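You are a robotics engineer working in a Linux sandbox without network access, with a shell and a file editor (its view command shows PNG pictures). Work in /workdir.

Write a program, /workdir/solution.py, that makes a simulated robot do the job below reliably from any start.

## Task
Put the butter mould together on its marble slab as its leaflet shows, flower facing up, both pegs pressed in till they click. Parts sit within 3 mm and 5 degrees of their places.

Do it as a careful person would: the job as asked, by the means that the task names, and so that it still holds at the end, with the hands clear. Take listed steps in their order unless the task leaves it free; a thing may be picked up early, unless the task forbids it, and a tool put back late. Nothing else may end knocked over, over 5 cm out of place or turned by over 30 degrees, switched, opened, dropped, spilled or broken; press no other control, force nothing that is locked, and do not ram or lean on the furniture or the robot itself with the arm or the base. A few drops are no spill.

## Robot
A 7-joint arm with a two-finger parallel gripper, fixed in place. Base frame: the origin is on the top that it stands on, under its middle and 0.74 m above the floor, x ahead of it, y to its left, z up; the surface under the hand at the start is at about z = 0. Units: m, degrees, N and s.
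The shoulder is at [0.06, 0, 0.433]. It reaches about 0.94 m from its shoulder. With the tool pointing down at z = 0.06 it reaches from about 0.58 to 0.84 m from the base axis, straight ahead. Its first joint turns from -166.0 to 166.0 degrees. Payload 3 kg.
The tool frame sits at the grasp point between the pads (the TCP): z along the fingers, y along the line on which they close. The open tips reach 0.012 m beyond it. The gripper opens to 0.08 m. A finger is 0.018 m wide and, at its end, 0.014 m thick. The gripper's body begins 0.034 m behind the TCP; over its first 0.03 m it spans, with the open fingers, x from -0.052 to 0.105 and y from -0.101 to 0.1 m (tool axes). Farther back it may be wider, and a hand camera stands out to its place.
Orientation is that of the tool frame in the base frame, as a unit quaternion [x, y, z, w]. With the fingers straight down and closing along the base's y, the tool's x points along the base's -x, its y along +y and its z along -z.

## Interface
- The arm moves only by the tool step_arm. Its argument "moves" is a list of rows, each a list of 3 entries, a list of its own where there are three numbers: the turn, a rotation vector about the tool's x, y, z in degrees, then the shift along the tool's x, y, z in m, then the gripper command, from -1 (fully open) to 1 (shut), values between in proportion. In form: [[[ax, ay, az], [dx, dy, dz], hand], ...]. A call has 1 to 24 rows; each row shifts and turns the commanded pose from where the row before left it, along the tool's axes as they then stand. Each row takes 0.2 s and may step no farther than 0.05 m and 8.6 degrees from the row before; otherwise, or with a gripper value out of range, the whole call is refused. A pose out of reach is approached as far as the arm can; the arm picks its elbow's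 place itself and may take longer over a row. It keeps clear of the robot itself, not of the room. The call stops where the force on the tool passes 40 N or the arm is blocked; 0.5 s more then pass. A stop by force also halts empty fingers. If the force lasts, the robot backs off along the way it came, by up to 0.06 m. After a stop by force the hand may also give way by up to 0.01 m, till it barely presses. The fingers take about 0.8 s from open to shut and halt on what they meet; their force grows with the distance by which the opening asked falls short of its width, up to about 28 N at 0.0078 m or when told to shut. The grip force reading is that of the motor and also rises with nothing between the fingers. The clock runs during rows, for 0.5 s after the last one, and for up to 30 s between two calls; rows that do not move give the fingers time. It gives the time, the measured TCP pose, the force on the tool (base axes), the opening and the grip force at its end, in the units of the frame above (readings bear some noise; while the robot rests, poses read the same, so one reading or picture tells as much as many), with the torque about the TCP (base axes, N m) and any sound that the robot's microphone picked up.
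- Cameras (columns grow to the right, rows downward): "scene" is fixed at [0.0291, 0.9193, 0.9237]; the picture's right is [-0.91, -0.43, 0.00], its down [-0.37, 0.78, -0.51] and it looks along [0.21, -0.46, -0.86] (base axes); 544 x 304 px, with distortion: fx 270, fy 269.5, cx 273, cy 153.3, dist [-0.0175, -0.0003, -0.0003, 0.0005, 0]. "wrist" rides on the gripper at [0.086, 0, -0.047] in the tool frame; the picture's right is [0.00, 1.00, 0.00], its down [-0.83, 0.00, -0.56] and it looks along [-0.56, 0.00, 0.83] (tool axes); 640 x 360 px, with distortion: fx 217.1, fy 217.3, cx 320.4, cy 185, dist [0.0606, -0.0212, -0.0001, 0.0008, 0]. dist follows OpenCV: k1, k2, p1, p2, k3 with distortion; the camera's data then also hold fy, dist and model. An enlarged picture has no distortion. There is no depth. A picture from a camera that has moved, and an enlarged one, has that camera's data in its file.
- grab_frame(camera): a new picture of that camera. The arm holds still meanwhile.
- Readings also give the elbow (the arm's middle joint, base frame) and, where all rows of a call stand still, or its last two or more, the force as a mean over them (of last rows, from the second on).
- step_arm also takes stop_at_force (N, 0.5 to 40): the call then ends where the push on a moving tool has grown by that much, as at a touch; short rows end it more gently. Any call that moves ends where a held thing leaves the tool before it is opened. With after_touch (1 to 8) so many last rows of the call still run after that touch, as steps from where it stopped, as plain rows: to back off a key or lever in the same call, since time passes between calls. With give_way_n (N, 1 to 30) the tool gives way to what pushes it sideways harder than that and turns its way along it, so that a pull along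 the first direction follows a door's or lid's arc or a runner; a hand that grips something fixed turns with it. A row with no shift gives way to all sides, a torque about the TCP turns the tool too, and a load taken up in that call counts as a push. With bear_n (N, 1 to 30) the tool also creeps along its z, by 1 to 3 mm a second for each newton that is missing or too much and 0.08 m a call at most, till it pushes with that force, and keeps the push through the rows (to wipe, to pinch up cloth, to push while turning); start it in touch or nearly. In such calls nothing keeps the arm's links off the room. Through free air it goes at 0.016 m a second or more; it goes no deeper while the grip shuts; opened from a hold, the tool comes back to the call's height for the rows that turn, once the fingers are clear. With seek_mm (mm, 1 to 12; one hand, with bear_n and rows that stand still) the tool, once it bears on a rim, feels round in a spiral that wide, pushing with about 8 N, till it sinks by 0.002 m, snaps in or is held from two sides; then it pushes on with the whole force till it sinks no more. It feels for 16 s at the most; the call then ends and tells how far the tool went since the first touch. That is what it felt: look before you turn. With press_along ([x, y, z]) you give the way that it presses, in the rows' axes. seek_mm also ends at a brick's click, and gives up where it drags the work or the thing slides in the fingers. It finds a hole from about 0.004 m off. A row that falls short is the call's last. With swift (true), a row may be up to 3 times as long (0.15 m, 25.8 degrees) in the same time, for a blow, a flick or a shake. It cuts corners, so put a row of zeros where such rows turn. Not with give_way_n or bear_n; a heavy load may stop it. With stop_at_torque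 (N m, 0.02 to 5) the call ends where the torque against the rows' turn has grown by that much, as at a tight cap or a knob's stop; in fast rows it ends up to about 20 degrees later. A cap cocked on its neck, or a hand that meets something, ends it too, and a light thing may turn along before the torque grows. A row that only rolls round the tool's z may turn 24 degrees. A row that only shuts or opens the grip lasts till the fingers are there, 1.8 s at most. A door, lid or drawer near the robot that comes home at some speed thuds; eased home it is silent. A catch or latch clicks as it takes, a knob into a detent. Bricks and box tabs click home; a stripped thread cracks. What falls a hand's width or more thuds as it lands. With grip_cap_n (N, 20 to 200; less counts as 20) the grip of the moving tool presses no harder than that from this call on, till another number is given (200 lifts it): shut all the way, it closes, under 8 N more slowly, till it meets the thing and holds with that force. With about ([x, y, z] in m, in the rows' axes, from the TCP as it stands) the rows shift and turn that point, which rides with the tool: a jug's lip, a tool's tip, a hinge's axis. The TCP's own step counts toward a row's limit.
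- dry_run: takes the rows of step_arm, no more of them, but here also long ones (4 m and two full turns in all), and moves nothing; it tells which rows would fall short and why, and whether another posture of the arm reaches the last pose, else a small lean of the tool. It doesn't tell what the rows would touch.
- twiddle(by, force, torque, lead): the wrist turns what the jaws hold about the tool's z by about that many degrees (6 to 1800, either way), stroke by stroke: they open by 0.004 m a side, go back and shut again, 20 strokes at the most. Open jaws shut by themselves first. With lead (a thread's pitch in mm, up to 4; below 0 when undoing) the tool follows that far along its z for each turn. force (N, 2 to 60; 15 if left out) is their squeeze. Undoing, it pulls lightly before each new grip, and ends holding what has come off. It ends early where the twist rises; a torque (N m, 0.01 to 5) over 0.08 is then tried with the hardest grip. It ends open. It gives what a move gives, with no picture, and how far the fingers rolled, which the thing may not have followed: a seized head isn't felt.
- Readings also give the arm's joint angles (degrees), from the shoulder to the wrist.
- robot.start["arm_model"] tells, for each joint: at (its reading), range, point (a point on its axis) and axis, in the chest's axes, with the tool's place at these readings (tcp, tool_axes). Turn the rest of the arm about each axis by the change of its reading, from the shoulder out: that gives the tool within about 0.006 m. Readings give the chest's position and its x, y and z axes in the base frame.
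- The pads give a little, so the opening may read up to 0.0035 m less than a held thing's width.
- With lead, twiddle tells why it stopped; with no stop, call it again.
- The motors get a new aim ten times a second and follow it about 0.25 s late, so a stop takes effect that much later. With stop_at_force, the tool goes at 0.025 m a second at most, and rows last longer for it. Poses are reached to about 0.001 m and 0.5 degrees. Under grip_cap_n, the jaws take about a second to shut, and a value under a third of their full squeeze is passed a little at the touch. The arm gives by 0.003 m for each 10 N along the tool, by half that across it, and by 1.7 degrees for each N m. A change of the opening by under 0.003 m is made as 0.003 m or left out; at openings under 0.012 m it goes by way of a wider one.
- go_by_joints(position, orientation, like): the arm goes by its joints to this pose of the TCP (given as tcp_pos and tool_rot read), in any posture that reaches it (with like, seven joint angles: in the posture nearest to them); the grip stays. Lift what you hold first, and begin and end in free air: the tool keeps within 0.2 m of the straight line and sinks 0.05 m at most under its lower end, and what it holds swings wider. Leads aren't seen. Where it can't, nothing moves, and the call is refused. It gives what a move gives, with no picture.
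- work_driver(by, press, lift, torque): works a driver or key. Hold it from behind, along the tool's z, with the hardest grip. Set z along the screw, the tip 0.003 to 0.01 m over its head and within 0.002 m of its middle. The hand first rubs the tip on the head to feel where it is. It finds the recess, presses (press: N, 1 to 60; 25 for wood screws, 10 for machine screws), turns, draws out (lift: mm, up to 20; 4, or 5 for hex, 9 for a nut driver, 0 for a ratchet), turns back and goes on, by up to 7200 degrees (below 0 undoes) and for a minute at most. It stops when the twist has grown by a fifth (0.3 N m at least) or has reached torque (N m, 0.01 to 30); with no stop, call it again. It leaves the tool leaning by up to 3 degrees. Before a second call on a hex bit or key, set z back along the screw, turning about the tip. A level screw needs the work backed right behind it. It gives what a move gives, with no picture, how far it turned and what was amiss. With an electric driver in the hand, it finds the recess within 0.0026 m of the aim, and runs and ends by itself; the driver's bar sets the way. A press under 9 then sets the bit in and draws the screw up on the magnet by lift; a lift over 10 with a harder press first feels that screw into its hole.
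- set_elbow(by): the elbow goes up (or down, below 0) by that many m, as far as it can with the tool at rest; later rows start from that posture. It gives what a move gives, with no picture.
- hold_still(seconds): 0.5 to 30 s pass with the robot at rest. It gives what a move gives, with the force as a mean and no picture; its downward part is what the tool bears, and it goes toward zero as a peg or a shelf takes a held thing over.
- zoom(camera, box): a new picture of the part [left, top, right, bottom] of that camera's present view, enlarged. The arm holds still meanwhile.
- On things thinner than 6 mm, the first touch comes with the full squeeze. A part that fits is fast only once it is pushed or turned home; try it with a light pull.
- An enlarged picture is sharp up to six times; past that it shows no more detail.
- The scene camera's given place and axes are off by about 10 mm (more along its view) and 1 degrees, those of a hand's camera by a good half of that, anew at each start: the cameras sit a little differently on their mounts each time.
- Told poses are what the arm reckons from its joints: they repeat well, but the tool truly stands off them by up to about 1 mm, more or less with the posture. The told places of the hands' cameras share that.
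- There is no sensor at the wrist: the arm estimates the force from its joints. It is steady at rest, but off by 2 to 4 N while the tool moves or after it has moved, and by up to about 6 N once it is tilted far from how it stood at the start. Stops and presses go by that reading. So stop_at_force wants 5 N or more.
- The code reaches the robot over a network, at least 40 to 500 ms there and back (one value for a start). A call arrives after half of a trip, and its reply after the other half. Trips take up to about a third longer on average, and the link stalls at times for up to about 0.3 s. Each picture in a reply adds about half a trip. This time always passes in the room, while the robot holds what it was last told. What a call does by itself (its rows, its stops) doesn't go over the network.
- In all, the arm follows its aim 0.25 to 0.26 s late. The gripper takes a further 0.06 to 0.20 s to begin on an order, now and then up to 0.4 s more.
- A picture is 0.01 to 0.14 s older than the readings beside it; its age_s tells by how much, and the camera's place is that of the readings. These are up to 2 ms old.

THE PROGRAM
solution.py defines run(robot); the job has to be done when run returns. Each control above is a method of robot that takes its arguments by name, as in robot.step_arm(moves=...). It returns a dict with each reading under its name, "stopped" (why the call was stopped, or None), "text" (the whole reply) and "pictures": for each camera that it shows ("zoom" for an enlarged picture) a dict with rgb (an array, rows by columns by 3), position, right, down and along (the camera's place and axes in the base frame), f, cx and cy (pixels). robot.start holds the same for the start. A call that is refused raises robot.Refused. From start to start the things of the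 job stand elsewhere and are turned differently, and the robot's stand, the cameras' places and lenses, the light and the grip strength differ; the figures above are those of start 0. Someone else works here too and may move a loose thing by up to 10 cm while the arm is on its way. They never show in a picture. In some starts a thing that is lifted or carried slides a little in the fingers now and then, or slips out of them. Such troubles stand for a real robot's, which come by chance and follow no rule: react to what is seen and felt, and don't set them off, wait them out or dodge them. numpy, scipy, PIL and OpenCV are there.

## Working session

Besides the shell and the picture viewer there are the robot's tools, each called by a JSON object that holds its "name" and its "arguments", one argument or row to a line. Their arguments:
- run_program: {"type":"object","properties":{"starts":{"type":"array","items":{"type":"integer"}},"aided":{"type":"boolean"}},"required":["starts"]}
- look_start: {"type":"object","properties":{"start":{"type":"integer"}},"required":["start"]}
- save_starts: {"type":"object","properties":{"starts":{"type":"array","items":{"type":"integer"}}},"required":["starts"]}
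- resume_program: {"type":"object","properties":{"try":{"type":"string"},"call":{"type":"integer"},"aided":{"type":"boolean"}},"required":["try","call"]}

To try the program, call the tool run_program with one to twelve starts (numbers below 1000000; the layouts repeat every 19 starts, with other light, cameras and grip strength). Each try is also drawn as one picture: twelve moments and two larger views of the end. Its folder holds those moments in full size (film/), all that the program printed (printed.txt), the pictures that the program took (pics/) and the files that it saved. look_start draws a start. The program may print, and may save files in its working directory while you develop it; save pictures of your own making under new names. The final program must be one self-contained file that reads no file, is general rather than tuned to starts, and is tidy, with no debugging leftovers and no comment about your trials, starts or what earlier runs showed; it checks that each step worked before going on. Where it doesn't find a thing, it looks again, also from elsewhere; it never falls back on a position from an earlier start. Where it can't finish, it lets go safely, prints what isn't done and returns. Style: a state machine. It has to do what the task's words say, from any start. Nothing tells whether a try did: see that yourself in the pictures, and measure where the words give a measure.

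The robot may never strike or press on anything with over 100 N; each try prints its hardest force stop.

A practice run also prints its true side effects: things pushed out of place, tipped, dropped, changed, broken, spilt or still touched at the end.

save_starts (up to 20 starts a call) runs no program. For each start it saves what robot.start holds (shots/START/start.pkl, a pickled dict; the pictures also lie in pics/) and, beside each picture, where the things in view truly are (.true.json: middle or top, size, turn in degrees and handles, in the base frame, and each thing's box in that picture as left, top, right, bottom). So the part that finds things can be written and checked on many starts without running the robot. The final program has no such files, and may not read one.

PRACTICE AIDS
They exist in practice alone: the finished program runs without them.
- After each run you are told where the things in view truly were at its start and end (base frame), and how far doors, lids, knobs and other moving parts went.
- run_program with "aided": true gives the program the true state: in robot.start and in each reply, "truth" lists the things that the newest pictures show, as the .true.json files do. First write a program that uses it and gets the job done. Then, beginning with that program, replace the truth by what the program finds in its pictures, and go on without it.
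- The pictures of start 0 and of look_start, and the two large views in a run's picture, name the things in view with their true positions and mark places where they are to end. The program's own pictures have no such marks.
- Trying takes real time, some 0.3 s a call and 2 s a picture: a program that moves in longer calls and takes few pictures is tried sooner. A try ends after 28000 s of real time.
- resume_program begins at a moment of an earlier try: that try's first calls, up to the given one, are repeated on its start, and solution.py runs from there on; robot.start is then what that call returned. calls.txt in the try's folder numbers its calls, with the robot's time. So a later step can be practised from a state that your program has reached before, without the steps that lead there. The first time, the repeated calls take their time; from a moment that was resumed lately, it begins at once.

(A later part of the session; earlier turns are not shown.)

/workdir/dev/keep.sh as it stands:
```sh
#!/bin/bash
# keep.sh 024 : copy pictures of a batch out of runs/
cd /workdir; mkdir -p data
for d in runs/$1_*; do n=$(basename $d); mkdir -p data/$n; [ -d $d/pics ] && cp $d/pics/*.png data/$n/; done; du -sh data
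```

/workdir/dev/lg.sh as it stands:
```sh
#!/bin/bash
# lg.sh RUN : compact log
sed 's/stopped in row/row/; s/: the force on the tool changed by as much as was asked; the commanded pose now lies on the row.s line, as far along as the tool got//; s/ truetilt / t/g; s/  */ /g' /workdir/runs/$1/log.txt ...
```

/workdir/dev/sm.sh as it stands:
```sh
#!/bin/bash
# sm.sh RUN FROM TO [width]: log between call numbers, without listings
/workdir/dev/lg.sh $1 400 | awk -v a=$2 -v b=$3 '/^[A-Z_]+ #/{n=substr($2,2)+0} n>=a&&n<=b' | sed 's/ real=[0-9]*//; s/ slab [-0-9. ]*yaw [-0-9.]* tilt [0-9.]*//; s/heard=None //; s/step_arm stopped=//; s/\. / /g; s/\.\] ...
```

{"name": "run_program", "arguments": {
  "starts": [114,120,134,151,148,138,140,145,136,142,146],
  "aided": true
}}

```text
start 114: the program ran to its end; ended at 798 s after 303 calls; force stops 0; side effects: none; picture: runs/037_start114/film.png
truly, at the start (base frame, m): grooved marble slab middle [0.262, 0.477, 0.012], turned -96.0 degrees; long mould board middle [0.296, 0.751, 0.047], turned -97.0 degrees; short mould board middle [0.243, 0.813, 0.043], turned -97.0 degrees; walnut yoke middle [0.28, 0.18, 0.022], turned -90.0 degrees; long mould board middle [0.356, 0.744, 0.047], turned 83.0 degrees; short mould board middle [0.23, 0.704, 0.043], turned -97.0 degrees; walnut yoke middle [0.304, 0.099, 0.018], turned -160.0 degrees; carved flower print middle [0.26, 0.277, 0.015], turned -90.0 degrees; butter plunger middle [0.355, 0.277, 0.054], turned -90.0 degrees; boxwood peg middle [0.37, 0.18, 0.06], turned 180.0 degrees; boxwood peg middle [0.37, 0.13, 0.06], turned 180.0 degrees; teal swim shorts middle [0.545, 0.029, 0.031], its own corners (two of the hem, then the upper outer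 ends) [[0.502, 0.061, 0.001], [0.532, -0.051, 0.001], [0.578, -0.013, 0.004], [0.599, 0.022, 0.001]], the middle of its top edge [0.655, 0.006, 0.02], 24% lying open; mould parts board middle [0.31, 0.225, 0.017], turned -90.0 degrees
truly, at the end (base frame, m): grooved marble slab middle [0.262, 0.477, 0.012], turned -96.0 degrees; long mould board middle [0.228, 0.481, 0.055], turned -96.0 degrees; short mould board middle [0.211, 0.816, 0.016], turned -97.0 degrees; long mould board middle [0.296, 0.474, 0.055], turned 84.0 degrees; short mould board middle [0.152, 0.496, 0.005], turned -62.0 degrees; carved flower print middle [0.263, 0.477, 0.027], turned -96.0 degrees; butter plunger middle [0.355, 0.277, 0.054], turned -90.0 degrees; mould board rack middle [0.295, 0.75, 0.009], turned -97.0 degrees; butter mould leaflet middle [0.542, 0.503, 0.133], turned -93.0 degrees; yellow t-shirt middle [0.548, 0.939, 0.032], its own corners (two of the hem, then the upper outer ends) [[0.469, 0.934, 0.001], [0.541, 0.943, 0.001], [0.598, 0.841, 0.001], [0.494, 1.016, 0.001]], the middle of its top edge [0.632, 0.917, 0.005], 20% lying open
bring: the part slipped out of the fingers
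bring: the part slipped out of the fingers
bring: the part slipped out of the fingers
make_room: there is no way to take the short board
make_room: there is no way to take the short board
not done: a short board is not in its place
not done: a short board is not in its place
not done: a yoke is not in its place
not done: a yoke is not in its place
not done: a peg is not in its place
not done: a peg is not in its place
not done: a plunger is not in its place
calls 303 sim 797.8 real 2856 cpu 517 MB 295 setbacks 31

start 120: the program ran to its end; ended at 767 s after 408 calls; force stops 0; side effects: none; picture: runs/037_start120/film.png
truly, at the start (base frame, m): grooved marble slab middle [0.31, 0.48, 0.012], turned -90.0 degrees; long mould board middle [0.31, 0.738, 0.047], turned -90.0 degrees; short mould board middle [0.25, 0.793, 0.043], turned -90.0 degrees; walnut yoke middle [0.28, 0.18, 0.022], turned -90.0 degrees; long mould board middle [0.37, 0.737, 0.047], turned 90.0 degrees; short mould board middle [0.249, 0.683, 0.043], turned -90.0 degrees; walnut yoke middle [0.28, 0.13, 0.022], turned -90.0 degrees; carved flower print middle [0.26, 0.277, 0.015], turned -90.0 degrees; butter plunger middle [0.355, 0.277, 0.054], turned -90.0 degrees; boxwood peg middle [0.37, 0.18, 0.06], turned 180.0 degrees; boxwood peg middle [0.37, 0.13, 0.06], turned 180.0 degrees
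truly, at the end (base frame, m): grooved marble slab middle [0.31, 0.48, 0.012], turned -90.0 degrees; long mould board middle [0.276, 0.48, 0.055], turned -90.0 degrees; short mould board middle [0.31, 0.541, 0.059], turned 0.0 degrees; walnut yoke middle [0.31, 0.562, 0.086], turned -90.0 degrees; long mould board middle [0.344, 0.48, 0.055], turned 90.0 degrees; short mould board middle [0.31, 0.42, 0.059], turned 180.0 degrees; walnut yoke middle [0.31, 0.399, 0.086], turned -90.0 degrees; butter plunger middle [0.31, 0.481, 0.08], turned -90.0 degrees; boxwood peg middle [0.31, 0.398, 0.069], turned -178.0 degrees; boxwood peg middle [0.31, 0.562, 0.069], turned -146.0 degrees; butter mould leaflet middle [0.538, 0.496, 0.133], turned -85.0 degrees; mould board rack middle [0.309, 0.737, 0.009], turned -90.0 degrees; mould parts board middle [0.31, 0.225, 0.017], turned -90.0 degrees
FORCED DROP short board 240.9 681.7 91.7 yaw 83.9 tilt 7.6
bring: forced
bring: the part slipped out of the fingers
calls 408 sim 766.5 real 2847 cpu 211 MB 274 setbacks 2

start 134: the program ran to its end; ended at 553 s after 271 calls; force stops 0; side effects: none; picture: runs/037_start134/film.png
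truly, at the start (base frame, m): grooved marble slab middle [0.253, 0.133, 0.012], turned -87.0 degrees; long mould board middle [0.242, 0.396, 0.047], turned -92.0 degrees; short mould board middle [0.184, 0.453, 0.043], turned -92.0 degrees; walnut yoke middle [0.219, -0.163, 0.022], turned -90.0 degrees; long mould board middle [0.302, 0.395, 0.047], turned 88.0 degrees; short mould board middle [0.181, 0.343, 0.043], turned -92.0 degrees; walnut yoke middle [0.219, -0.213, 0.022], turned -90.0 degrees; carved flower print middle [0.199, -0.066, 0.015], turned -90.0 degrees; butter plunger middle [0.294, -0.066, 0.054], turned -90.0 degrees; boxwood peg middle [0.309, -0.163, 0.06], turned -180.0 degrees; boxwood peg middle [0.309, -0.213, 0.06], turned -180.0 degrees; butter mould leaflet middle [0.486, 0.121, 0.133], turned -89.0 degrees; mould parts board middle [0.249, -0.118, 0.017], turned -90.0 degrees; teal swim shorts middle [0.495, -0.321, 0.031], its own corners (two of the hem, then the upper outer ends) [[0.452, -0.289, 0.001], [0.481, -0.401, 0.001], [0.528, -0.363, 0.004], [0.549, -0.328, 0.001]], the middle of its top edge [0.605, -0.344, 0.02], 24% lying open
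truly, at the end (base frame, m): grooved marble slab middle [0.253, 0.133, 0.012], turned -87.0 degrees; long mould board middle [0.242, 0.396, 0.047], turned -92.0 degrees; short mould board middle [0.184, 0.453, 0.043], turned -92.0 degrees; walnut yoke middle [-0.038, 0.465, 0.009], turned 176.0 degrees; long mould board middle [0.302, 0.395, 0.047], turned 88.0 degrees; short mould board middle [0.181, 0.343, 0.043], turned -92.0 degrees; walnut yoke middle [0.219, -0.214, 0.022], turned -90.0 degrees; carved flower print middle [0.195, -0.096, 0.015], turned -98.0 degrees; butter plunger middle [0.294, -0.066, 0.054], turned -90.0 degrees; boxwood peg middle [0.309, -0.163, 0.06], turned -180.0 degrees; boxwood peg middle [0.309, -0.213, 0.06], turned -180.0 degrees; mould parts board middle [0.249, -0.119, 0.017], turned -90.0 degrees; teal swim shorts middle [0.495, -0.321, 0.031], its own corners (two of the hem, then the upper outer ends) [[0.452, -0.289, 0.001], [0.481, -0.401, 0.001], [0.528, -0.363, 0.004], [0.549, -0.328, 0.001]], the middle of its top edge [0.605, -0.344, 0.02], 24% lying open; butter mould leaflet middle [0.486, 0.121, 0.133], turned -89.0 degrees
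put_down: the part slipped out of the fingers
grip: the flower print is out of reach
grip: the flower print is out of reach
grip: the flower print is out of reach
grip: the flower print is out of reach
grip: the flower print is out of reach
grip: the flower print is out of reach
grip: the flower print is out of reach
grip: the flower print is out of reach
grip: the flower print is out of reach
grip: the flower print is out of reach
grip: the flower print is out of reach
grip: the flower print is out of reach
grip: the flower print is out of reach
grip: the flower print is out of reach
grip: the flower print is out of reach
grip: the flower print is out of reach
grip: the flower print is out of reach
grip: the flower print is out of reach
grip: the flower print is out of reach
grip: the flower print is out of reach
grip: the flower print is out of reach
grip: the flower print is out of reach
grip: the flower print is out of reach
grip: the flower print is out of reach
grip: the flower print is out of reach
grip: the flower print is out of reach
not done: a flower print is not in its place
not done: a long board is not in its place
not done: a long board is not in its place
not done: a short board is not in its place
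not done: a short board is not in its place
not done: a yoke is not in its place
not done: a yoke is not in its place
not done: a peg is not in its place
not done: a peg is not in its place
not done: a plunger is not in its place
calls 271 sim 553.0 real 1752 cpu 227 MB 289 setbacks 30

start 151: the program ran to its end; ended at 778 s after 404 calls; force stops 0; side effects: none; picture: runs/037_start151/film.png
truly, at the start (base frame, m): grooved marble slab middle [0.279, -0.048, 0.012], turned 124.0 degrees; long mould board middle [0.45, 0.102, 0.047], turned -128.0 degrees; short mould board middle [0.437, 0.182, 0.043], turned -128.0 degrees; walnut yoke middle [0.045, -0.269, 0.022], turned -138.0 degrees; long mould board middle [0.498, 0.065, 0.047], turned 52.0 degrees; short mould board middle [0.369, 0.095, 0.043], turned -128.0 degrees; walnut yoke middle [0.001, -0.31, 0.022], turned 45.0 degrees; carved flower print middle [0.105, -0.19, 0.015], turned -138.0 degrees; butter plunger middle [0.185, -0.27, 0.054], turned -127.0 degrees; boxwood peg middle [0.105, -0.337, 0.06], turned 132.0 degrees; boxwood peg middle [0.068, -0.37, 0.06], turned 132.0 degrees; butter mould leaflet middle [0.417, -0.278, 0.133], turned -136.0 degrees; mould parts board middle [0.099, -0.262, 0.017], turned -138.0 degrees; teal swim shorts middle [0.124, -0.577, 0.031], its own corners (two of the hem, then the upper outer ends) [[0.115, -0.524, 0.001], [0.057, -0.624, 0.001], [0.117, -0.63, 0.004], [0.156, -0.62, 0.001]], the middle of its top edge [0.185, -0.671, 0.02], 24% lying open
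truly, at the end (base frame, m): grooved marble slab middle [0.279, -0.048, 0.012], turned 124.0 degrees; long mould board middle [0.308, -0.029, 0.055], turned 124.0 degrees; short mould board middle [0.313, -0.098, 0.059], turned -146.0 degrees; walnut yoke middle [0.233, 0.019, 0.086], turned 124.0 degrees; long mould board middle [0.251, -0.068, 0.055], turned -56.0 degrees; short mould board middle [0.246, 0.001, 0.059], turned -146.0 degrees; walnut yoke middle [0.326, -0.116, 0.086], turned 124.0 degrees; butter plunger middle [0.279, -0.049, 0.08], turned -56.0 degrees; boxwood peg middle [0.326, -0.116, 0.069], turned -148.0 degrees; boxwood peg middle [0.233, 0.019, 0.069], turned -87.0 degrees; butter mould leaflet middle [0.417, -0.278, 0.133], turned -136.0 degrees; mould board rack middle [0.45, 0.102, 0.009], turned -128.0 degrees; yellow t-shirt middle [0.769, 0.064, 0.032], its own corners (two of the hem, then the upper outer ends) [[0.71, 0.117, 0.001], [0.767, 0.072, 0.001], [0.734, -0.04, 0.001], [0.784, 0.158, 0.001]], the middle of its top edge [0.812, -0.011, 0.005], 20% lying open; mould parts board middle [0.099, -0.262, 0.017], turned -138.0 degrees
FORCED DROP short board 413.6 149.8 77.9 yaw 47.6 tilt 5.6
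bring: forced
calls 404 sim 777.0 real 2849 cpu 207 MB 284 setbacks 1

start 148: the program ran to its end; ended at 764 s after 384 calls; force stops 0; side effects: none; picture: runs/037_start148/film.png
truly, at the start (base frame, m): grooved marble slab middle [0.293, -0.131, 0.012], turned 133.0 degrees; long mould board middle [0.502, 0.085, 0.047], turned -145.0 degrees; short mould board middle [0.512, 0.166, 0.043], turned -145.0 degrees; walnut yoke middle [0.078, -0.318, 0.022], turned -135.0 degrees; long mould board middle [0.536, 0.036, 0.047], turned 35.0 degrees; short mould board middle [0.422, 0.103, 0.043], turned -145.0 degrees; walnut yoke middle [0.042, -0.354, 0.022], turned -135.0 degrees; carved flower print middle [0.132, -0.235, 0.015], turned -135.0 degrees; butter plunger middle [0.24, -0.278, 0.054], turned 163.0 degrees; boxwood peg middle [0.141, -0.382, 0.06], turned 135.0 degrees; boxwood peg middle [0.106, -0.417, 0.06], turned 135.0 degrees; mould board rack middle [0.502, 0.085, 0.009], turned -145.0 degrees; butter mould leaflet middle [0.474, -0.29, 0.133], turned -135.0 degrees; yellow t-shirt middle [0.804, 0.029, 0.032], its own corners (two of the hem, then the upper outer ends) [[0.745, 0.082, 0.001], [0.802, 0.037, 0.001], [0.77, -0.075, 0.001], [0.82, 0.122, 0.001]], the middle of its top edge [0.848, -0.046, 0.005], 20% lying open
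truly, at the end (base frame, m): grooved marble slab middle [0.293, -0.131, 0.012], turned 133.0 degrees; long mould board middle [0.317, -0.108, 0.055], turned 133.0 degrees; short mould board middle [0.334, -0.175, 0.059], turned -137.0 degrees; walnut yoke middle [0.236, -0.071, 0.086], turned 133.0 degrees; long mould board middle [0.268, -0.155, 0.055], turned -47.0 degrees; short mould board middle [0.252, -0.088, 0.059], turned -137.0 degrees; walnut yoke middle [0.349, -0.191, 0.086], turned -47.0 degrees; butter plunger middle [0.292, -0.132, 0.08], turned 133.0 degrees; boxwood peg middle [0.349, -0.191, 0.069], turned 131.0 degrees; boxwood peg middle [0.237, -0.071, 0.069], turned 105.0 degrees; butter mould leaflet middle [0.474, -0.29, 0.133], turned -135.0 degrees; mould parts board middle [0.131, -0.308, 0.017], turned -135.0 degrees; mould board rack middle [0.502, 0.085, 0.009], turned -145.0 degrees
FORCED DROP peg 113.4 -467.0 66.1 yaw 179.3 tilt 4.6
bring: forced
approach: the peg is not where it was
align: the mould does not look as it should
align: the mould does not look as it should
calls 384 sim 764.2 real 2806 cpu 265 MB 287 setbacks 5

start 138: the program ran to its end; ended at 785 s after 368 calls; force stops 0; side effects: none; picture: runs/037_start138/film.png
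truly, at the start (base frame, m): grooved marble slab middle [0.292, 0.175, 0.012], turned -87.0 degrees; long mould board middle [0.298, 0.442, 0.047], turned -90.0 degrees; short mould board middle [0.238, 0.497, 0.043], turned -90.0 degrees; walnut yoke middle [0.28, -0.12, 0.022], turned -90.0 degrees; long mould board middle [0.358, 0.442, 0.047], turned 90.0 degrees; short mould board middle [0.238, 0.387, 0.043], turned -90.0 degrees; walnut yoke middle [0.28, -0.17, 0.022], turned -90.0 degrees; carved flower print middle [0.26, -0.023, 0.015], turned -90.0 degrees; butter plunger middle [0.355, -0.023, 0.054], turned -90.0 degrees; boxwood peg middle [0.37, -0.12, 0.06], turned 180.0 degrees; boxwood peg middle [0.37, -0.17, 0.06], turned 180.0 degrees; mould board rack middle [0.298, 0.442, 0.009], turned -90.0 degrees; butter mould leaflet middle [0.544, 0.162, 0.133], turned -91.0 degrees
truly, at the end (base frame, m): grooved marble slab middle [0.292, 0.175, 0.012], turned -87.0 degrees; long mould board middle [0.258, 0.174, 0.055], turned -87.0 degrees; short mould board middle [0.289, 0.235, 0.059], turned -177.0 degrees; walnut yoke middle [0.295, 0.093, 0.086], turned -88.0 degrees; long mould board middle [0.326, 0.177, 0.055], turned 93.0 degrees; short mould board middle [0.294, 0.116, 0.059], turned -177.0 degrees; walnut yoke middle [0.288, 0.257, 0.086], turned -87.0 degrees; butter plunger middle [0.292, 0.175, 0.08], turned -88.0 degrees; boxwood peg middle [0.295, 0.093, 0.069], turned -140.0 degrees; boxwood peg middle [0.288, 0.257, 0.069], turned 167.0 degrees; butter mould leaflet middle [0.544, 0.162, 0.133], turned -91.0 degrees; mould board rack middle [0.298, 0.442, 0.009], turned -90.0 degrees; mould parts board middle [0.31, -0.075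, 0.017], turned -90.0 degrees
grip: the fingers did not close squarely on the flower print
FORCED DROP short board 224.4 426.3 56.8 yaw 92.9 tilt 6.4
bring: forced
calls 368 sim 784.8 real 2804 cpu 220 MB 281 setbacks 3

start 140: the program ran to its end; ended at 804 s after 392 calls; force stops 0; side effects: none; picture: runs/037_start140/film.png
truly, at the start (base frame, m): grooved marble slab middle [0.329, 0.185, 0.012], turned 90.0 degrees; long mould board middle [0.3, 0.461, 0.047], turned -93.0 degrees; short mould board middle [0.243, 0.519, 0.043], turned -93.0 degrees; walnut yoke middle [0.28, -0.12, 0.022], turned -90.0 degrees; long mould board middle [0.36, 0.458, 0.047], turned 87.0 degrees; short mould board middle [0.237, 0.409, 0.043], turned -93.0 degrees; walnut yoke middle [0.28, -0.17, 0.022], turned -90.0 degrees; carved flower print middle [0.26, -0.023, 0.015], turned -90.0 degrees; butter plunger middle [0.399, -0.033, 0.054], turned 92.0 degrees; boxwood peg middle [0.37, -0.12, 0.06], turned 180.0 degrees; boxwood peg middle [0.37, -0.17, 0.06], turned 180.0 degrees; mould board rack middle [0.3, 0.461, 0.009], turned -93.0 degrees; butter mould leaflet middle [0.54, 0.18, 0.133], turned -90.0 degrees; yellow t-shirt middle [0.548, 0.639, 0.032], its own corners (two of the hem, then the upper outer ends) [[0.469, 0.634, 0.001], [0.541, 0.643, 0.001], [0.598, 0.541, 0.001], [0.494, 0.716, 0.001]], the middle of its top edge [0.632, 0.617, 0.005], 20% lying open
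truly, at the end (base frame, m): grooved marble slab middle [0.329, 0.185, 0.012], turned 90.0 degrees; long mould board middle [0.295, 0.185, 0.055], turned -90.0 degrees; short mould board middle [0.329, 0.245, 0.059], turned -180.0 degrees; walnut yoke middle [0.33, 0.267, 0.086], turned -90.0 degrees; long mould board middle [0.363, 0.185, 0.055], turned 90.0 degrees; short mould board middle [0.329, 0.125, 0.059], turned 0.0 degrees; walnut yoke middle [0.33, 0.102, 0.086], turned 90.0 degrees; butter plunger middle [0.329, 0.185, 0.08], turned 90.0 degrees; boxwood peg middle [0.33, 0.103, 0.069], turned -161.0 degrees; boxwood peg middle [0.329, 0.267, 0.069], turned 149.0 degrees; butter mould leaflet middle [0.54, 0.18, 0.133], turned -90.0 degrees; mould board rack middle [0.3, 0.461, 0.009], turned -93.0 degrees; mould parts board middle [0.31, -0.075, 0.017], turned -90.0 degrees
bring: the part slipped out of the fingers
bring: the part slipped out of the fingers
grip: the yoke is out of reach
approach: the yoke is not where it was
calls 392 sim 803.2 real 2846 cpu 267 MB 285 setbacks 5

start 145: the program ran to its end; ended at 628 s after 317 calls; force stops 0; side effects: none; picture: runs/037_start145/film.png
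truly, at the start (base frame, m): grooved marble slab middle [0.311, 0.179, 0.012], turned -85.0 degrees; long mould board middle [0.312, 0.437, 0.047], turned -89.0 degrees; short mould board middle [0.251, 0.491, 0.043], turned -89.0 degrees; walnut yoke middle [0.28, -0.12, 0.022], turned -90.0 degrees; long mould board middle [0.372, 0.437, 0.047], turned 91.0 degrees; short mould board middle [0.253, 0.381, 0.043], turned -89.0 degrees; walnut yoke middle [0.28, -0.17, 0.022], turned -90.0 degrees; carved flower print middle [0.26, -0.023, 0.015], turned -90.0 degrees; butter plunger middle [0.399, -0.028, 0.054], turned -85.0 degrees; boxwood peg middle [0.37, -0.12, 0.06], turned 180.0 degrees; boxwood peg middle [0.37, -0.17, 0.06], turned 180.0 degrees; teal swim shorts middle [0.545, -0.271, 0.031], its own corners (two of the hem, then the upper outer ends) [[0.502, -0.239, 0.001], [0.531, -0.351, 0.001], [0.578, -0.313, 0.004], [0.599, -0.278, 0.001]], the middle of its top edge [0.655, -0.294, 0.02], 24% lying open; mould parts board middle [0.31, -0.075, 0.017], turned -90.0 degrees
truly, at the end (base frame, m): grooved marble slab middle [0.311, 0.179, 0.012], turned -86.0 degrees; long mould board middle [0.278, 0.177, 0.055], turned -85.0 degrees; short mould board middle [0.306, 0.239, 0.059], turned -176.0 degrees; walnut yoke middle [0.319, 0.098, 0.086], turned -85.0 degrees; long mould board middle [0.346, 0.182, 0.055], turned 94.0 degrees; short mould board middle [0.316, 0.119, 0.059], turned -176.0 degrees; walnut yoke middle [0.305, 0.262, 0.086], turned -86.0 degrees; butter plunger middle [0.313, 0.18, 0.08], turned -86.0 degrees; boxwood peg middle [0.318, 0.098, 0.069], turned -166.0 degrees; boxwood peg middle [0.305, 0.261, 0.069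], turned 147.0 degrees; butter mould leaflet middle [0.537, 0.275, 0.133], turned -89.0 degrees; mould parts board middle [0.31, -0.075, 0.017], turned -90.0 degrees; mould board rack middle [0.312, 0.436, 0.009], turned -89.0 degrees
FORCED DROP plunger 383.0 -69.5 60.1 yaw 95.6 tilt 2.1
bring: forced
calls 317 sim 626.9 real 2355 cpu 180 MB 279 setbacks 1

start 136: the program ran to its end; ended at 714 s after 374 calls; force stops 0; side effects: none; picture: runs/037_start136/film.png
truly, at the start (base frame, m): grooved marble slab middle [0.325, -0.078, 0.012], turned -128.0 degrees; long mould board middle [0.54, 0.101, 0.047], turned -134.0 degrees; short mould board middle [0.536, 0.183, 0.043], turned -134.0 degrees; walnut yoke middle [0.113, -0.283, 0.022], turned -135.0 degrees; long mould board middle [0.583, 0.059, 0.047], turned 46.0 degrees; short mould board middle [0.459, 0.104, 0.043], turned -134.0 degrees; walnut yoke middle [0.078, -0.318, 0.022], turned -135.0 degrees; carved flower print middle [0.168, -0.2, 0.015], turned -135.0 degrees; butter plunger middle [0.235, -0.267, 0.054], turned -135.0 degrees; boxwood peg middle [0.177, -0.346, 0.06], turned 135.0 degrees; boxwood peg middle [0.141, -0.382, 0.06], turned 135.0 degrees; mould board rack middle [0.54, 0.101, 0.009], turned -134.0 degrees
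truly, at the end (base frame, m): grooved marble slab middle [0.325, -0.078, 0.012], turned -128.0 degrees; long mould board middle [0.299, -0.057, 0.055], turned -128.0 degrees; short mould board middle [0.288, -0.125, 0.059], turned -38.0 degrees; walnut yoke middle [0.377, -0.014, 0.086], turned -128.0 degrees; long mould board middle [0.352, -0.099, 0.055], turned 52.0 degrees; short mould board middle [0.362, -0.031, 0.059], turned 142.0 degrees; walnut yoke middle [0.275, -0.143, 0.086], turned -128.0 degrees; butter plunger middle [0.326, -0.078, 0.08], turned -128.0 degrees; boxwood peg middle [0.376, -0.014, 0.069], turned 122.0 degrees; boxwood peg middle [0.275, -0.143, 0.069], turned 169.0 degrees; butter mould leaflet middle [0.492, -0.27, 0.133], turned -138.0 degrees; mould board rack middle [0.538, 0.103, 0.009], turned -134.0 degrees; mould parts board middle [0.166, -0.272, 0.017], turned -135.0 degrees
FORCED DROP long board 542.1 97.8 37.6 yaw 52.8 tilt 3.1
bring: forced
bring: the part slipped out of the fingers
search: the arm was stopped on its way
bring: the part slipped out of the fingers
bring: the part slipped out of the fingers
calls 374 sim 713.6 real 2597 cpu 239 MB 280 setbacks 5

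start 142: the program ran to its end; ended at 1309 s after 559 calls; force stops 0; side effects: none; picture: runs/037_start142/film.png
truly, at the start (base frame, m): grooved marble slab middle [0.303, -0.123, 0.012], turned 38.0 degrees; long mould board middle [0.495, 0.082, 0.047], turned -130.0 degrees; short mould board middle [0.485, 0.162, 0.043], turned -130.0 degrees; walnut yoke middle [0.078, -0.318, 0.022], turned -135.0 degrees; long mould board middle [0.541, 0.043, 0.047], turned 50.0 degrees; short mould board middle [0.414, 0.078, 0.043], turned -130.0 degrees; walnut yoke middle [0.042, -0.354, 0.022], turned -135.0 degrees; carved flower print middle [0.132, -0.235, 0.015], turned -135.0 degrees; butter plunger middle [0.232, -0.322, 0.054], turned 45.0 degrees; boxwood peg middle [0.141, -0.382, 0.06], turned 135.0 degrees; boxwood peg middle [0.106, -0.417, 0.06], turned 135.0 degrees; butter mould leaflet middle [0.474, -0.29, 0.133], turned -135.0 degrees; mould parts board middle [0.131, -0.308, 0.017], turned -135.0 degrees; teal swim shorts middle [0.159, -0.612, 0.031], its own corners (two of the hem, then the upper outer ends) [[0.151, -0.559, 0.001], [0.092, -0.659, 0.001], [0.153, -0.665, 0.004], [0.191, -0.655, 0.001]], the middle of its top edge [0.22, -0.706, 0.02], 24% lying open
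truly, at the end (base frame, m): grooved marble slab middle [0.303, -0.123, 0.012], turned 38.0 degrees; long mould board middle [0.282, -0.096, 0.055], turned -142.0 degrees; walnut yoke middle [0.238, -0.173, 0.086], turned -142.0 degrees; short mould board middle [0.255, -0.159, 0.059], turned 128.0 degrees; mould board rack middle [0.495, 0.082, 0.009], turned -130.0 degrees
FORCED DROP flower print 148.9 -298.8 75.9 yaw 54.2 tilt 7.7
bring: forced
grip: the fingers did not close squarely on the plunger
grip: the fingers did not close squarely on the plunger
bring: the part slipped out of the fingers
bring: the part slipped out of the fingers
search: there is no place to look from
search: there is no place to look from
search: there is no place to look from
not done: a peg is not in its place
not done: a plunger is not in its place
calls 559 sim 1308.5 real 4420 cpu 569 MB 284 setbacks 30

start 146: the program ran to its end; ended at 652 s after 322 calls; force stops 1, the hardest at 40 N; side effects: none; picture: runs/037_start146/film.png
truly, at the start (base frame, m): grooved marble slab middle [0.314, -0.124, 0.012], turned -137.0 degrees; long mould board middle [0.491, 0.053, 0.047], turned -135.0 degrees; short mould board middle [0.488, 0.134, 0.043], turned -135.0 degrees; walnut yoke middle [0.078, -0.318, 0.022], turned -135.0 degrees; long mould board middle [0.534, 0.011, 0.047], turned 45.0 degrees; short mould board middle [0.41, 0.057, 0.043], turned -135.0 degrees; walnut yoke middle [0.031, -0.381, 0.018], turned -22.0 degrees; carved flower print middle [0.132, -0.235, 0.015], turned -135.0 degrees; butter plunger middle [0.199, -0.303, 0.054], turned -135.0 degrees; boxwood peg middle [0.141, -0.382, 0.06], turned 135.0 degrees; boxwood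 peg middle [0.106, -0.417, 0.06], turned 135.0 degrees; butter mould leaflet middle [0.42, -0.34, 0.133], turned -137.0 degrees; teal swim shorts middle [0.159, -0.612, 0.031], its own corners (two of the hem, then the upper outer ends) [[0.151, -0.559, 0.001], [0.092, -0.659, 0.001], [0.153, -0.665, 0.004], [0.191, -0.655, 0.001]], the middle of its top edge [0.22, -0.706, 0.02], 24% lying open; mould parts board middle [0.131, -0.308, 0.017], turned -135.0 degrees
truly, at the end (base frame, m): grooved marble slab middle [0.314, -0.124, 0.012], turned -137.0 degrees; long mould board middle [0.29, -0.099, 0.055], turned -137.0 degrees; short mould board middle [0.271, -0.165, 0.059], turned 134.0 degrees; walnut yoke middle [0.374, -0.068, 0.086], turned -136.0 degrees; long mould board middle [0.338, -0.148, 0.055], turned 43.0 degrees; short mould board middle [0.358, -0.082, 0.059], turned 134.0 degrees; walnut yoke middle [0.258, -0.183, 0.091], turned 44.0 degrees; carved flower print middle [0.315, -0.124, 0.027], turned -137.0 degrees; butter plunger middle [0.2, -0.303, 0.054], turned -135.0 degrees; boxwood peg middle [0.374, -0.068, 0.069], turned 103.0 degrees; boxwood peg middle [0.302, -0.109, 0.1], turned 37.0 degrees; butter mould leaflet middle [0.42, -0.34, 0.133], turned -137.0 degrees; mould parts board middle [0.131, -0.308, 0.017], turned -135.0 degrees; mould board rack middle [0.491, 0.053, 0.009], turned -135.0 degrees
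FORCED DROP yoke 32.2 -379.2 48.7 yaw 68.6 tilt 4.9
bring: forced
insert: the peg does not go into its place
inspect: a yoke is not in its place
choose: there is no way to bring the peg to its place
choose: there is no way to bring the peg to its place
choose: there is no way to bring the peg to its place
choose: there is no way to bring the peg to its place
choose: there is no way to bring the peg to its place
not done: a yoke is not in its place
not done: a peg is not in its place
not done: a plunger is not in its place
calls 322 sim 651.5 real 2483 cpu 195 MB 280 setbacks 30
```

```bash
cd /workdir; dev/keep.sh 037; cd dev; ./sm.sh 037_start134 30 125 200 | head -90
```

```text
3.6G	data
SEARCH #35 t=84
 flower print 199.3 -66.5 8.3 yaw 90.3 tilt 0.3 [err [ 0.2 -0.6 0.3] 0 t0]
 long board 241.8 396.6 8.6 yaw 88.3 tilt 0.3 [err [-0.3 0.6 0.6] 0 t0]
 long board 300.8 395.0 8.7 yaw -91.6 tilt 0.5 [err [-0.9 -0 0.7] 0 t0]
 short board 182.9 453.7 8.5 yaw 88.3 tilt 0.3 [err [-0.9 0.5 0.5] 0 t0]
 short board 179.9 343.4 8.3 yaw 88.4 tilt 0.1 [err [-1 0.4 0.3] 0 t0]
 yoke 219.7 -213.0 8.2 yaw 0.3 tilt 0.4 [err [ 0.6 -0 0.2] 0 t0]
 yoke 219.6 -163.1 8.2 yaw 0.3 tilt 0.3 [err [ 0.5 -0.1 0.2] 0 t0]
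 peg 308.9 -213.4 5.8 yaw -177.4 tilt 0.2 [err [ 0 -0.4 -1.7] 0 t0]
 peg 309.4 -162.8 7.0 yaw 43.7 tilt 0.1 [err [ 0.3 0.1 -0.5] 0 t0]
 plunger 293.6 -66.1 8.0 yaw 90.3 tilt 0.1 [err [-0.4 -0.2 0 ] 0 t0]
MAKE_ROOM #42 t=116
 plan flower print cost 0.0 hold [-37.7 1.7 28.9] tilt 30 w 0 drop 0.0 rest 163.0 -93.2 8.3 yaw 90.3 tilt 0.3 q [-36 34 -3 161 -62 19 26] [-56 35 3 161 -81 26 32]
APPROACH #42 t=116
 flower print 198.4 -66.8 8.8 yaw 90.2 tilt 0.9 [err [-0.7 -0.8 0.8] 0 t0]
DRAG #47 t=148
 #49 row 10 f=[1.8, 1.0, 8.1] tcp=[ 196.6 -104.2 37.5] w=0.0 q=[-32 34 -6 162 -63 16 27]
SEARCH #51 t=157
 flower print 194.8 -71.3 9.1 yaw 90.3 tilt 1.0 [err [ 0.9 -0.3 1.1] 0 t0]
 long board 241.8 396.6 8.6 yaw 88.3 tilt 0.3 [err [-0.3 0.6 0.6] 0 t0]
 long board 300.8 395.0 8.7 yaw -91.6 tilt 0.5 [err [-0.9 -0 0.7] 0 t0]
 short board 182.9 453.7 8.5 yaw 88.3 tilt 0.3 [err [-0.9 0.5 0.5] 0 t0]
 short board 179.9 343.4 8.3 yaw 88.4 tilt 0.1 [err [-1 0.4 0.3] 0 t0]
 yoke 219.4 -212.7 6.8 yaw 0.2 tilt 1.1 [err [ 0.4 0 -1.2] 0 t0]
 yoke 219.2 -161.4 7.2 yaw 0.3 tilt 3.5 [err [ 0.2 0.8 -0.8] 0 t0]
 peg 308.9 -213.4 5.8 yaw -177.4 tilt 0.2 [err [ 0 -0.4 -1.7] 0 t0]
 peg 308.7 -161.7 6.0 yaw 138.6 tilt 0.7 [err [ 0.1 0.9 -1.5] 0 t0]
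 plunger 293.7 -65.9 8.3 yaw 90.3 tilt 0.2 [err [-0.5 0 0.3] 0 t0]
MAKE_ROOM #57 t=164
 plan yoke cost 2.0 hold [ 0 0 28] tilt 10 w 18 drop 0.0 rest -20.0 470.0 0.0 yaw 99.7 tilt 0.0 q [ -31 35 -7 154 139 19 -176] [100 44 -0 137 -0 -11 0]
APPROACH #57 t=164
 yoke 219.7 -163.6 7.9 yaw 0.3 tilt 0.3 [err [ 0.7 -0.7 -0.1] 0 t0]
 width 17.3 q [ -24 35 -11 155 145 22 -179]
PUT_DOWN #72 t=222
 #73 row 6: the held thing left the tool; the commanded pose is now the measured one f=[1.1, -1.2, 2.2] tcp=[-19.4 469.1 41.2] w=0.0 q=[ 99 42 1 138 3 -10 -3]
 !! put_down: the part slipped out of the fingers
SEARCH #73 t=224
 flower print 194.8 -71.3 9.1 yaw 90.3 tilt 1.0 [err [ 0.9 -0.3 1.1] 0 t0]
 long board 241.8 396.6 8.6 yaw 88.3 tilt 0.3 [err [-0.3 0.6 0.6] 0 t0]
 long board 300.8 395.0 8.7 yaw -91.6 tilt 0.5 [err [-0.9 -0 0.7] 0 t0]
 short board 182.9 453.7 8.5 yaw 88.3 tilt 0.3 [err [-0.9 0.5 0.5] 0 t0]
 short board 179.9 343.4 8.3 yaw 88.4 tilt 0.1 [err [-1 0.4 0.3] 0 t0]
 yoke 219.4 -212.7 6.8 yaw 0.2 tilt 1.1 [err [ 0.4 0 -1.2] 0 t0]
 yoke -25.1 464.2 9.1 yaw -93.6 tilt 89.5 [err [-1.1 0.1 0.2] 0 t90]
 peg 308.9 -213.4 5.8 yaw -177.4 tilt 0.2 [err [ 0 -0.4 -1.7] 0 t0]
 peg 308.7 -161.7 6.0 yaw 138.6 tilt 0.7 [err [ 0.1 0.9 -1.5] 0 t0]
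 plunger 293.7 -65.9 8.3 yaw 90.3 tilt 0.2 [err [-0.5 0 0.3] 0 t0]
MAKE_ROOM #81 t=238
 plan flower print cost 0.0 hold [-37.8 2.2 28.9] tilt 30 w 0 drop 0.0 rest 181.2 -114.2 9.1 yaw 90.3 tilt 1.0 q [-37 34 -4 161 -64 19 26] [-44 34 -5 159 -69 21 22]
APPROACH #81 t=238
 flower print 194.1 -71.6 8.4 yaw 90.4 tilt 0.8 [err [-0 -0.5 0.4] 0 t0]
DRAG #88 t=271
 #90 row 10 f=[1.1, 0.6, 2.4] tcp=[ 192.5 -109.9 37.6] w=0.0 q=[-33 34 -8 162 -66 15 27]
SEARCH #92 t=280
 flower print 194.8 -96.1 7.5 yaw 81.9 tilt 0.7 [err [-0.3 -0.2 -0.5] -0 t0]
 long board 241.8 396.6 8.6 yaw 88.3 tilt 0.3 [err [-0.3 0.6 0.6] 0 t0]
 long board 300.8 395.0 8.7 yaw -91.6 tilt 0.5 [err [-0.9 -0 0.7] 0 t0]
 short board 182.9 453.7 8.5 yaw 88.3 tilt 0.3 [err [-0.9 0.5 0.5] 0 t0]
 short board 179.9 343.4 8.3 yaw 88.4 tilt 0.1 [err [-1 0.4 0.3] 0 t0]
 yoke 218.9 -213.1 5.8 yaw 0.2 tilt 1.1 [err [-0.1 0.7 -2.2] 0 t0]
 yoke -25.1 464.2 9.1 yaw -93.6 tilt 89.5 [err [-1.1 0.1 0.2] 0 t90]
 peg 308.5 -162.5 6.5 yaw 156.4 tilt 0.4 [err [-0.1 0.3 -1 ] 0 t0]
 peg 309.3 -212.9 6.4 yaw 144.0 tilt 0.2 [err [ 0.5 0 -1.1] 0 t0]
 plunger 293.5 -66.2 8.1 yaw 90.3 tilt 0.2 [err [-0.6 -0.3 0.1] 0 t0]
 plan flower print cost 10.2 hold [-46 0 19.5] tilt 21 w 54 drop 0.0 rest 300.0 -390.0 0.0 yaw 31.6 tilt 0.0 q [-65 40 18 156 94 4 -46] [-69 43 4 128 56 20 28]
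APPROACH #99 t=289
 flower print 193.8 -96.2 8.2 yaw 82.1 tilt 0.4 [err [-1.2 -0.2 0.2] 0 t0]
 #104 dry_run would fall short: row 1 (row 1: the arm would meet the robot's body; short by 0.013 m and 0.0 degrees; no clear posture reaches the last pose from here; it does with the tool turned by [
 !! grip: the flower print is out of reach
 plan flower print cost 9.8 hold [-46 0 19.5] tilt 20 w 54 drop 0.0 rest 300.0 -390.0 0.0 yaw -13.4 tilt 0.0 q [ -77 47 0 145 -133 -10 -26] [-85 49 6 140 -41 -22 -28]
APPROACH #104 t=317
 flower print 194.4 -96.2 8.3 yaw 82.1 tilt 0.2 [err [-0.6 -0.2 0.3] 0 t0]
 #113 dry_run would fall short: row 1 (row 1: the arm would meet the robot's body; short by 0.015 m and 0.0 degrees; no clear posture reaches the last pose from here; it does with the tool turned by [
 !! grip: the flower print is out of reach
 plan flower print cost 11.4 hold [-40 0 19.5] tilt 30 w 54 drop 0.0 rest 300.0 -390.0 0.0 yaw 31.6 tilt 0.0 q [-47 36 0 158 76 24 -28] [-73 44 5 125 59 31 22]
APPROACH #113 t=332
 flower print 194.1 -96.2 8.4 yaw 82.1 tilt 0.8 [err [-1 -0.1 0.4] 0 t0]
 #122 dry_run would fall short: row 1 (row 1: the arm would meet the robot's body; short by 0.009 m and 0.0 degrees; no clear posture reaches the last pose from here; it does with the tool turned by [
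 !! grip: the flower print is out of reach
 plan flower print cost 13.9 hold [-40 0 19.5] tilt 30 w 54 drop 0.0 rest 300.0 -390.0 0.0 yaw 31.6 tilt 0.0 q [-54 36 6 158 74 20 -28] [-73 44 5 125 59 31 22]
APPROACH #122 t=347
 flower print 194.0 -96.2 8.2 yaw 82.1 tilt 0.6 [err [-1 -0.1 0.2] 0 t0]
```

```bash
cd /workdir/dev; ./sm.sh 037_start146 240 330 220 | head -70
```

```text
PRESS #240 t=506
 #243 row 23: the force on the tool passed its limit at 40 N (the readings are from after the stop); the commanded pose is now the measured one heard=snap f=[-1.1, -1.0, 1.3] tcp=[374 -67.2 133.4] w=0.0 q=[-11 12 -1 167 
 plan peg cost 3.6 hold [-3 -5.2 97 ] tilt 20 w 20.5 drop 11 seat q [ -88 27 2 138 17 33 -164] [ -51 11 8 166 26 22 -172]
APPROACH #244 t=522
 peg 106.9 -416.9 7.9 yaw -176.0 tilt 0.2 [err [1 0.3 0.4] 0 t0]
 width 20.4 q [ -86 27 1 138 18 33 -165]
ALIGN #256 t=549
 #259 sup 0.87 0.72 d0.11 off [-0.2 -0.7 98.9] [-0.5 0.8 0.1] hold [-3.1 -5.4 97.2] 19.5 [err [ 1 1.1 -0.6] 0 t1] [err [ 1.3 1.2 -0.1] 0 t0]
 #260 row 5 f=[-0.1, -1.6, 1.1] tcp=[ 253 -172.9 203.2] w=20.4 q=[ -50 -10 5 170 17 38 -163]
 #263 sup 0.87 0.75 d0.10 off [ 0.2 -0.1 79.3] [ 0.4 -0.3 0 ] hold [-3 -5.2 97.4] 19.8 [err [ 1.2 1.2 -0.1] 0 t0] [err [ 1.1 0.9 -0 ] 0 t0]
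INSERT #263 t=555
 #264 row 2 f=[-1.9, -2.1, 0.2] tcp=[ 253.3 -173.3 203.2] w=20.2 q=[ -50 -10 5 170 17 38 -163]
 ends [-0.4 -0.1 84.1] q [ -50 -11 5 169 17 40 -163]
ALIGN #265 t=561
 #268 sup 0.88 0.75 d0.10 off [-0.5 -0.7 84.3] [-0.2 0.2 0 ] hold [-3 -5.2 97.5] 19.6 [err [ 1.5 0.6 -0.3] 0 t0] [err [ 1.2 1.1 -0.2] 0 t0]
 #272 sup 0.89 0.75 d0.10 off [-0.2 -0.3 79.4] [ 0 0 -0] hold [-3 -5.2 97.4] 19.8 [err [ 1.5 0.5 -0.2] 0 t0] [err [ 1.2 1.2 -0.2] 0 t0]
INSERT #272 t=566
 #273 row 2 f=[0.0, -1.1, 0.4] tcp=[ 253.3 -173.9 203.4] w=20.2 q=[ -50 -10 4 169 17 39 -164]
 ends [-0 -0.1 84.5] q [ -50 -11 4 169 17 40 -163]
ALIGN #274 t=572
 #277 sup 0.88 0.75 d0.10 off [-0.1 -0.7 84.4] [-0.3 0.2 -0 ] hold [-3 -5.3 97.4] 19.5 [err [ 1.3 1 -0.1] 0 t0] [err [ 1.1 0.8 -0.1] 0 t0]
 #278 row 2 f=[-1.1, -1.6, 2.1] tcp=[ 253 -172.6 203.8] w=20.2 q=[ -50 -10 4 170 17 39 -164]
 #281 sup 0.89 0.73 d0.10 off [-0.7 -1.6 79.5] [-0.2 0 -0 ] hold [-2.9 -5.1 97.5] 19.6 [err [ 1 1.3 -0.1] 0 t0] [err [ 1.1 0.9 -0.2] 0 t0]
INSERT #281 t=577
 #282 row 2 f=[-1.5, -2.2, 2.3] tcp=[ 253.1 -172.8 203.9] w=20.2 q=[ -49 -10 4 170 17 39 -164]
 ends [-1.2 -1.7 83.9] q [ -50 -11 4 170 17 40 -163]
ALIGN #283 t=584
 #286 sup 0.87 0.74 d0.10 off [-0.6 -1.6 83.9] [-0.3 0 -0.1] hold [-3 -5.2 97.5] 19.5 [err [ 1.3 1.4 -0.6] 0 t0] [err [ 1.3 1.2 -0.1] 0 t0]
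 #287 row 2 f=[-2.2, -0.6, 2.1] tcp=[ 253.6 -175.1 203.6] w=20.2 q=[ -50 -10 4 169 17 39 -164]
 #290 sup 0.89 0.74 d0.10 off [ 0.8 0.4 79.2] [-0.3 -0.1 -0.1] hold [-3 -5.2 97.6] 19.6 [err [ 1.6 0.8 -0.4] 0 t0] [err [ 1.2 0.9 -0.2] 0 t0]
INSERT #290 t=589
 #291 row 2 f=[-0.7, -1.2, 2.5] tcp=[ 253.8 -175.4 203.6] w=20.2 q=[ -49 -10 4 169 17 39 -164]
 ends [ 0.6 0.5 84.1] q [ -49 -11 4 169 16 40 -163]
ALIGN #292 t=595
 #295 sup 0.87 0.76 d0.10 off [ 0.7 0.3 84.1] [-0.5 -0 -0.2] hold [-3 -5.2 97.7] 19.4 [err [ 0.5 1.1 -0.3] 0 t0] [err [ 1 1.2 -0 ] 0 t0]
 #299 sup 0.89 0.75 d0.10 off [ 0.7 -1.1 79.4] [-0 0.2 -0.1] hold [-3 -5.2 97.7] 19.4 [err [ 1.2 1 -0.1] 0 t0] [err [ 1.2 0.9 -0.1] 0 t0]
INSERT #299 t=600
 #300 row 2 f=[-2.7, -0.9, 1.0] tcp=[ 252.2 -174.3 203.7] w=19.9 q=[ -49 -10 4 170 17 38 -164]
 ends [ 0.4 -0.5 84.4] q [ -49 -11 4 170 17 40 -164]
ALIGN #301 t=606
 #304 sup 0.87 0.74 d0.10 off [ 0.9 -0.8 84.4] [-0 0 -0.2] hold [-2.9 -5.1 97.7] 19.5 [err [ 1.4 0.9 -0.1] 0 t0] [err [ 1.2 1 -0.1] 0 t0]
 #308 sup 0.88 0.76 d0.10 off [-0.8 -0.1 79.3] [-0.2 0.1 -0.2] hold [-3 -5.2 97.8] 19.4 [err [ 1.2 1.5 -0.4] 0 t0] [err [ 1.2 1 -0.2] 0 t0]
INSERT #308 t=611
 #309 row 2 f=[-2.0, -1.4, 1.5] tcp=[ 254 -173.7 203.9] w=19.9 q=[ -49 -10 4 170 17 38 -164]
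 !! insert: the peg does not go into its place
INSPECT #310 t=617
 check yoke [ 2.6 -1.7 2.8] 4.5 0.61 61 21 ASTRAY
 !! inspect: a yoke is not in its place
 !! choose: there is no way to bring the peg to its place
 !! choose: there is no way to bring the peg to its place
 !! choose: there is no way to bring the peg to its place
 !! choose: there is no way to bring the peg to its place
 !! choose: there is no way to bring the peg to its place
WIND_UP #317 t=628
 #319 row 24 f=[-1.7, -2.7, 3.3] tcp=[ 333.2 -148 109.4] w=19.5 q=[-47 22 13 150 7 38 12]
 !! not done: a yoke is not in its place
 !! not done: a peg is not in its place
 !! not done: a plunger is not in its place
cost {'go_by_joints': [65, 524, 220], 'grab_frame': [40, 142, 0], 'zoom': [83, 308, 0], 'step_arm': [113, 1095, 431], 'dry_run': [21, 33, 0]}
```

```bash
cd /workdir/dev; ./sm.sh 037_start146 160 240 200 | grep -v "^ \(long\|short\|peg\|plunger\)" | head -70
```

```text
ALIGN #165 t=340
 #167 sup 0.95 0.83 d0.09 off [-0.2 0.4 45.6] [-0.1 -0.7 -0.2] hold [-14.9 -0.1 32.2] 0.6 [err [ 2 -0.6 -0.1] 0 t0] [err [ 1.7 0.3 -0.1] 0 t0]
 #170 sup 0.86 0.86 d0.06 off [-0.4 0.4 25 ] [-0.1 -0.1 0.2] hold [-15 -0.1 32.1] 0.8 [err [2.1 0.2 0.5] -0 t0] [err [1.7 0.1 0 ] 0 t0]
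INSERT #170 t=345
 ends [ 0 -0.3 0.1] q [-11 20 -2 164 -0 -4 34]
 check yoke [-0.1 -0.1 -0 ] 0.5 0.94 77 78 
 check short board [0.5 0.3 0.2] 6.9 0.4 2 0 
 check short board [0.6 0.7 0 ] 0.5 0.92 72 75 
 check long board [-0.1 0.3 0 ] 0.1 0.79 109 108 
 check long board [ 0.2 -0.1 0 ] 0.1 0.97 179 179 
 check flower print [-0.6 -0.3 -0 ] 1.0 0.86 78 69 
 plan yoke cost 3.5 hold [-44 0 31] tilt 14 w 18 drop 3.5 seat q [ -98 39 1 134 7 21 -172] [ -44 18 1 162 2 10 -178]
APPROACH #174 t=354
 yoke 32.0 -379.7 4.0 yaw 68.4 tilt 5.0 [err [ 0.6 0.2 -0.1] 0 t5]
 width 17.0 q [ -98 40 2 134 7 22 -172]
 !! FORCED DROP yoke 32.2 -379.2 48.7 yaw 68.6 tilt 4.9
 !! bring: forced
SEARCH #185 t=376
 yoke 31.2 -382.0 4.2 yaw 68.5 tilt 4.5 [err [0.8 0 0.2] 0 t5]
 plan yoke cost 4.4 hold [-44 0 31] tilt 4 w 18 drop 5.5 seat q [ -97 39 1 139 3 6 -168] [ -43 19 -0 167 -1 -6 -176]
APPROACH #192 t=389
 yoke 31.5 -380.5 3.6 yaw 68.5 tilt 5.2 [err [ 1.1 1.3 -0.5] 1 t5]
 width 17.0 q [ -98 39 1 139 1 7 -166]
ALIGN #203 t=414
 #205 sup 0.81 0.81 d0.12 off [-0.6 -0 42.7] [-0.3 0.6 -0.1] hold [-43.3 -0 30.7] 0.7 [err [ 1.6 0.1 -0.5] 0 t0] [err [0.8 0.7 0.1] 0 t0]
 #208 sup 0.88 0.83 d0.10 off [ 3.1 0.5 22.4] [-0.2 -1 0.2] hold [-45.9 0.2 31.7] 0.8 [err [-1 2.2 -1 ] 1 t0] [err [ 0.9 0.7 -0 ] 0 t0]
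 #211 sup 0.88 0.84 d0.11 off [ 0.2 0 22.5] [-0 0.2 0.2] hold [-45.8 0.2 31.7] 0.8 [err [-1 1.5 -0.9] 1 t1] [err [ 0.7 0.6 -0 ] 0 t0]
INSERT #211 t=422
 ends [-0.8 -0.4 1.5] q [ -41 18 -2 167 -2 -6 -175]
 check yoke [ 2.4 -0.2 1.3] 1.1 0.65 33 23 
 check yoke [0 0 0] 0.0 0.0 0 0 
 check short board [0.6 0.3 0 ] 0.2 0.84 56 56 
 check short board [-0.5 -0.5 0.3] 6.9 0.49 3 0 
 check long board [ 0.1 -1.7 1 ] 0.5 0.9 111 101 
 check long board [-0.1 -0.9 0.1] 0.7 0.93 154 155 
 check flower print [ 0.2 -0.7 0 ] 0.6 0.92 44 42 
 plan peg cost 3.2 hold [ 0 0 97] tilt 0 w 20.5 drop 11 seat q [-77 23 -1 154 0 3 82] [ -12 15 -0 166 1 -1 -176]
APPROACH #215 t=430
 width 19.1 q [-74 23 -2 154 7 3 79]
ALIGN #228 t=486
 #231 sup 0.76 0.73 d0.12 off [ 1.9 0.3 97.1] [-0.3 -0.3 -0 ] hold [-0.8 -0.3 99 ] 0.5 [err [0 0.8 0 ] 0 t1] [err [0.9 0.9 0.4] 0 t0]
 #235 sup 0.80 0.71 d0.10 off [ 0.7 0.5 78.9] [ 0.2 -0.3 -0.1] hold [-0.6 -0.3 98.9] 0.5 [err [ 0 0.1 -0.4] 0 t0] [err [0.8 0.8 0.2] 0 t0]
INSERT #235 t=492
 ends [-1.8 -0.7 0.6] q [ -11 14 -3 167 -7 -1 -170]
 check peg [ 0.5 -1.1 14.5] 0.1 0.69 30 -8 
 check yoke [0 0 0] 0.0 0.0 0 0 
 check yoke [-0.7 0.4 0 ] 1.0 0.92 90 88 
 check short board [0 0 0] 0.0 0.0 0 0 
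 check short board [-0 0.1 0.3] 0.2 0.81 67 66 
 check long board [-0.6 0.3 0.2] 0.3 0.6 33 34 
 check long board [0.3 0.1 0.4] 0.3 0.85 112 112 
 check flower print [-0.3 -0.1 0 ] 0.2 0.89 84 81 
PRESS #240 t=506
 #243 row 23: the force on the tool passed its limit at 40 N (the readings are from after the stop); the commanded pose is now the measured one heard=snap f=[-1.1, -1.0, 1.3] tcp=[374 -67.2 133.4] w=0
```

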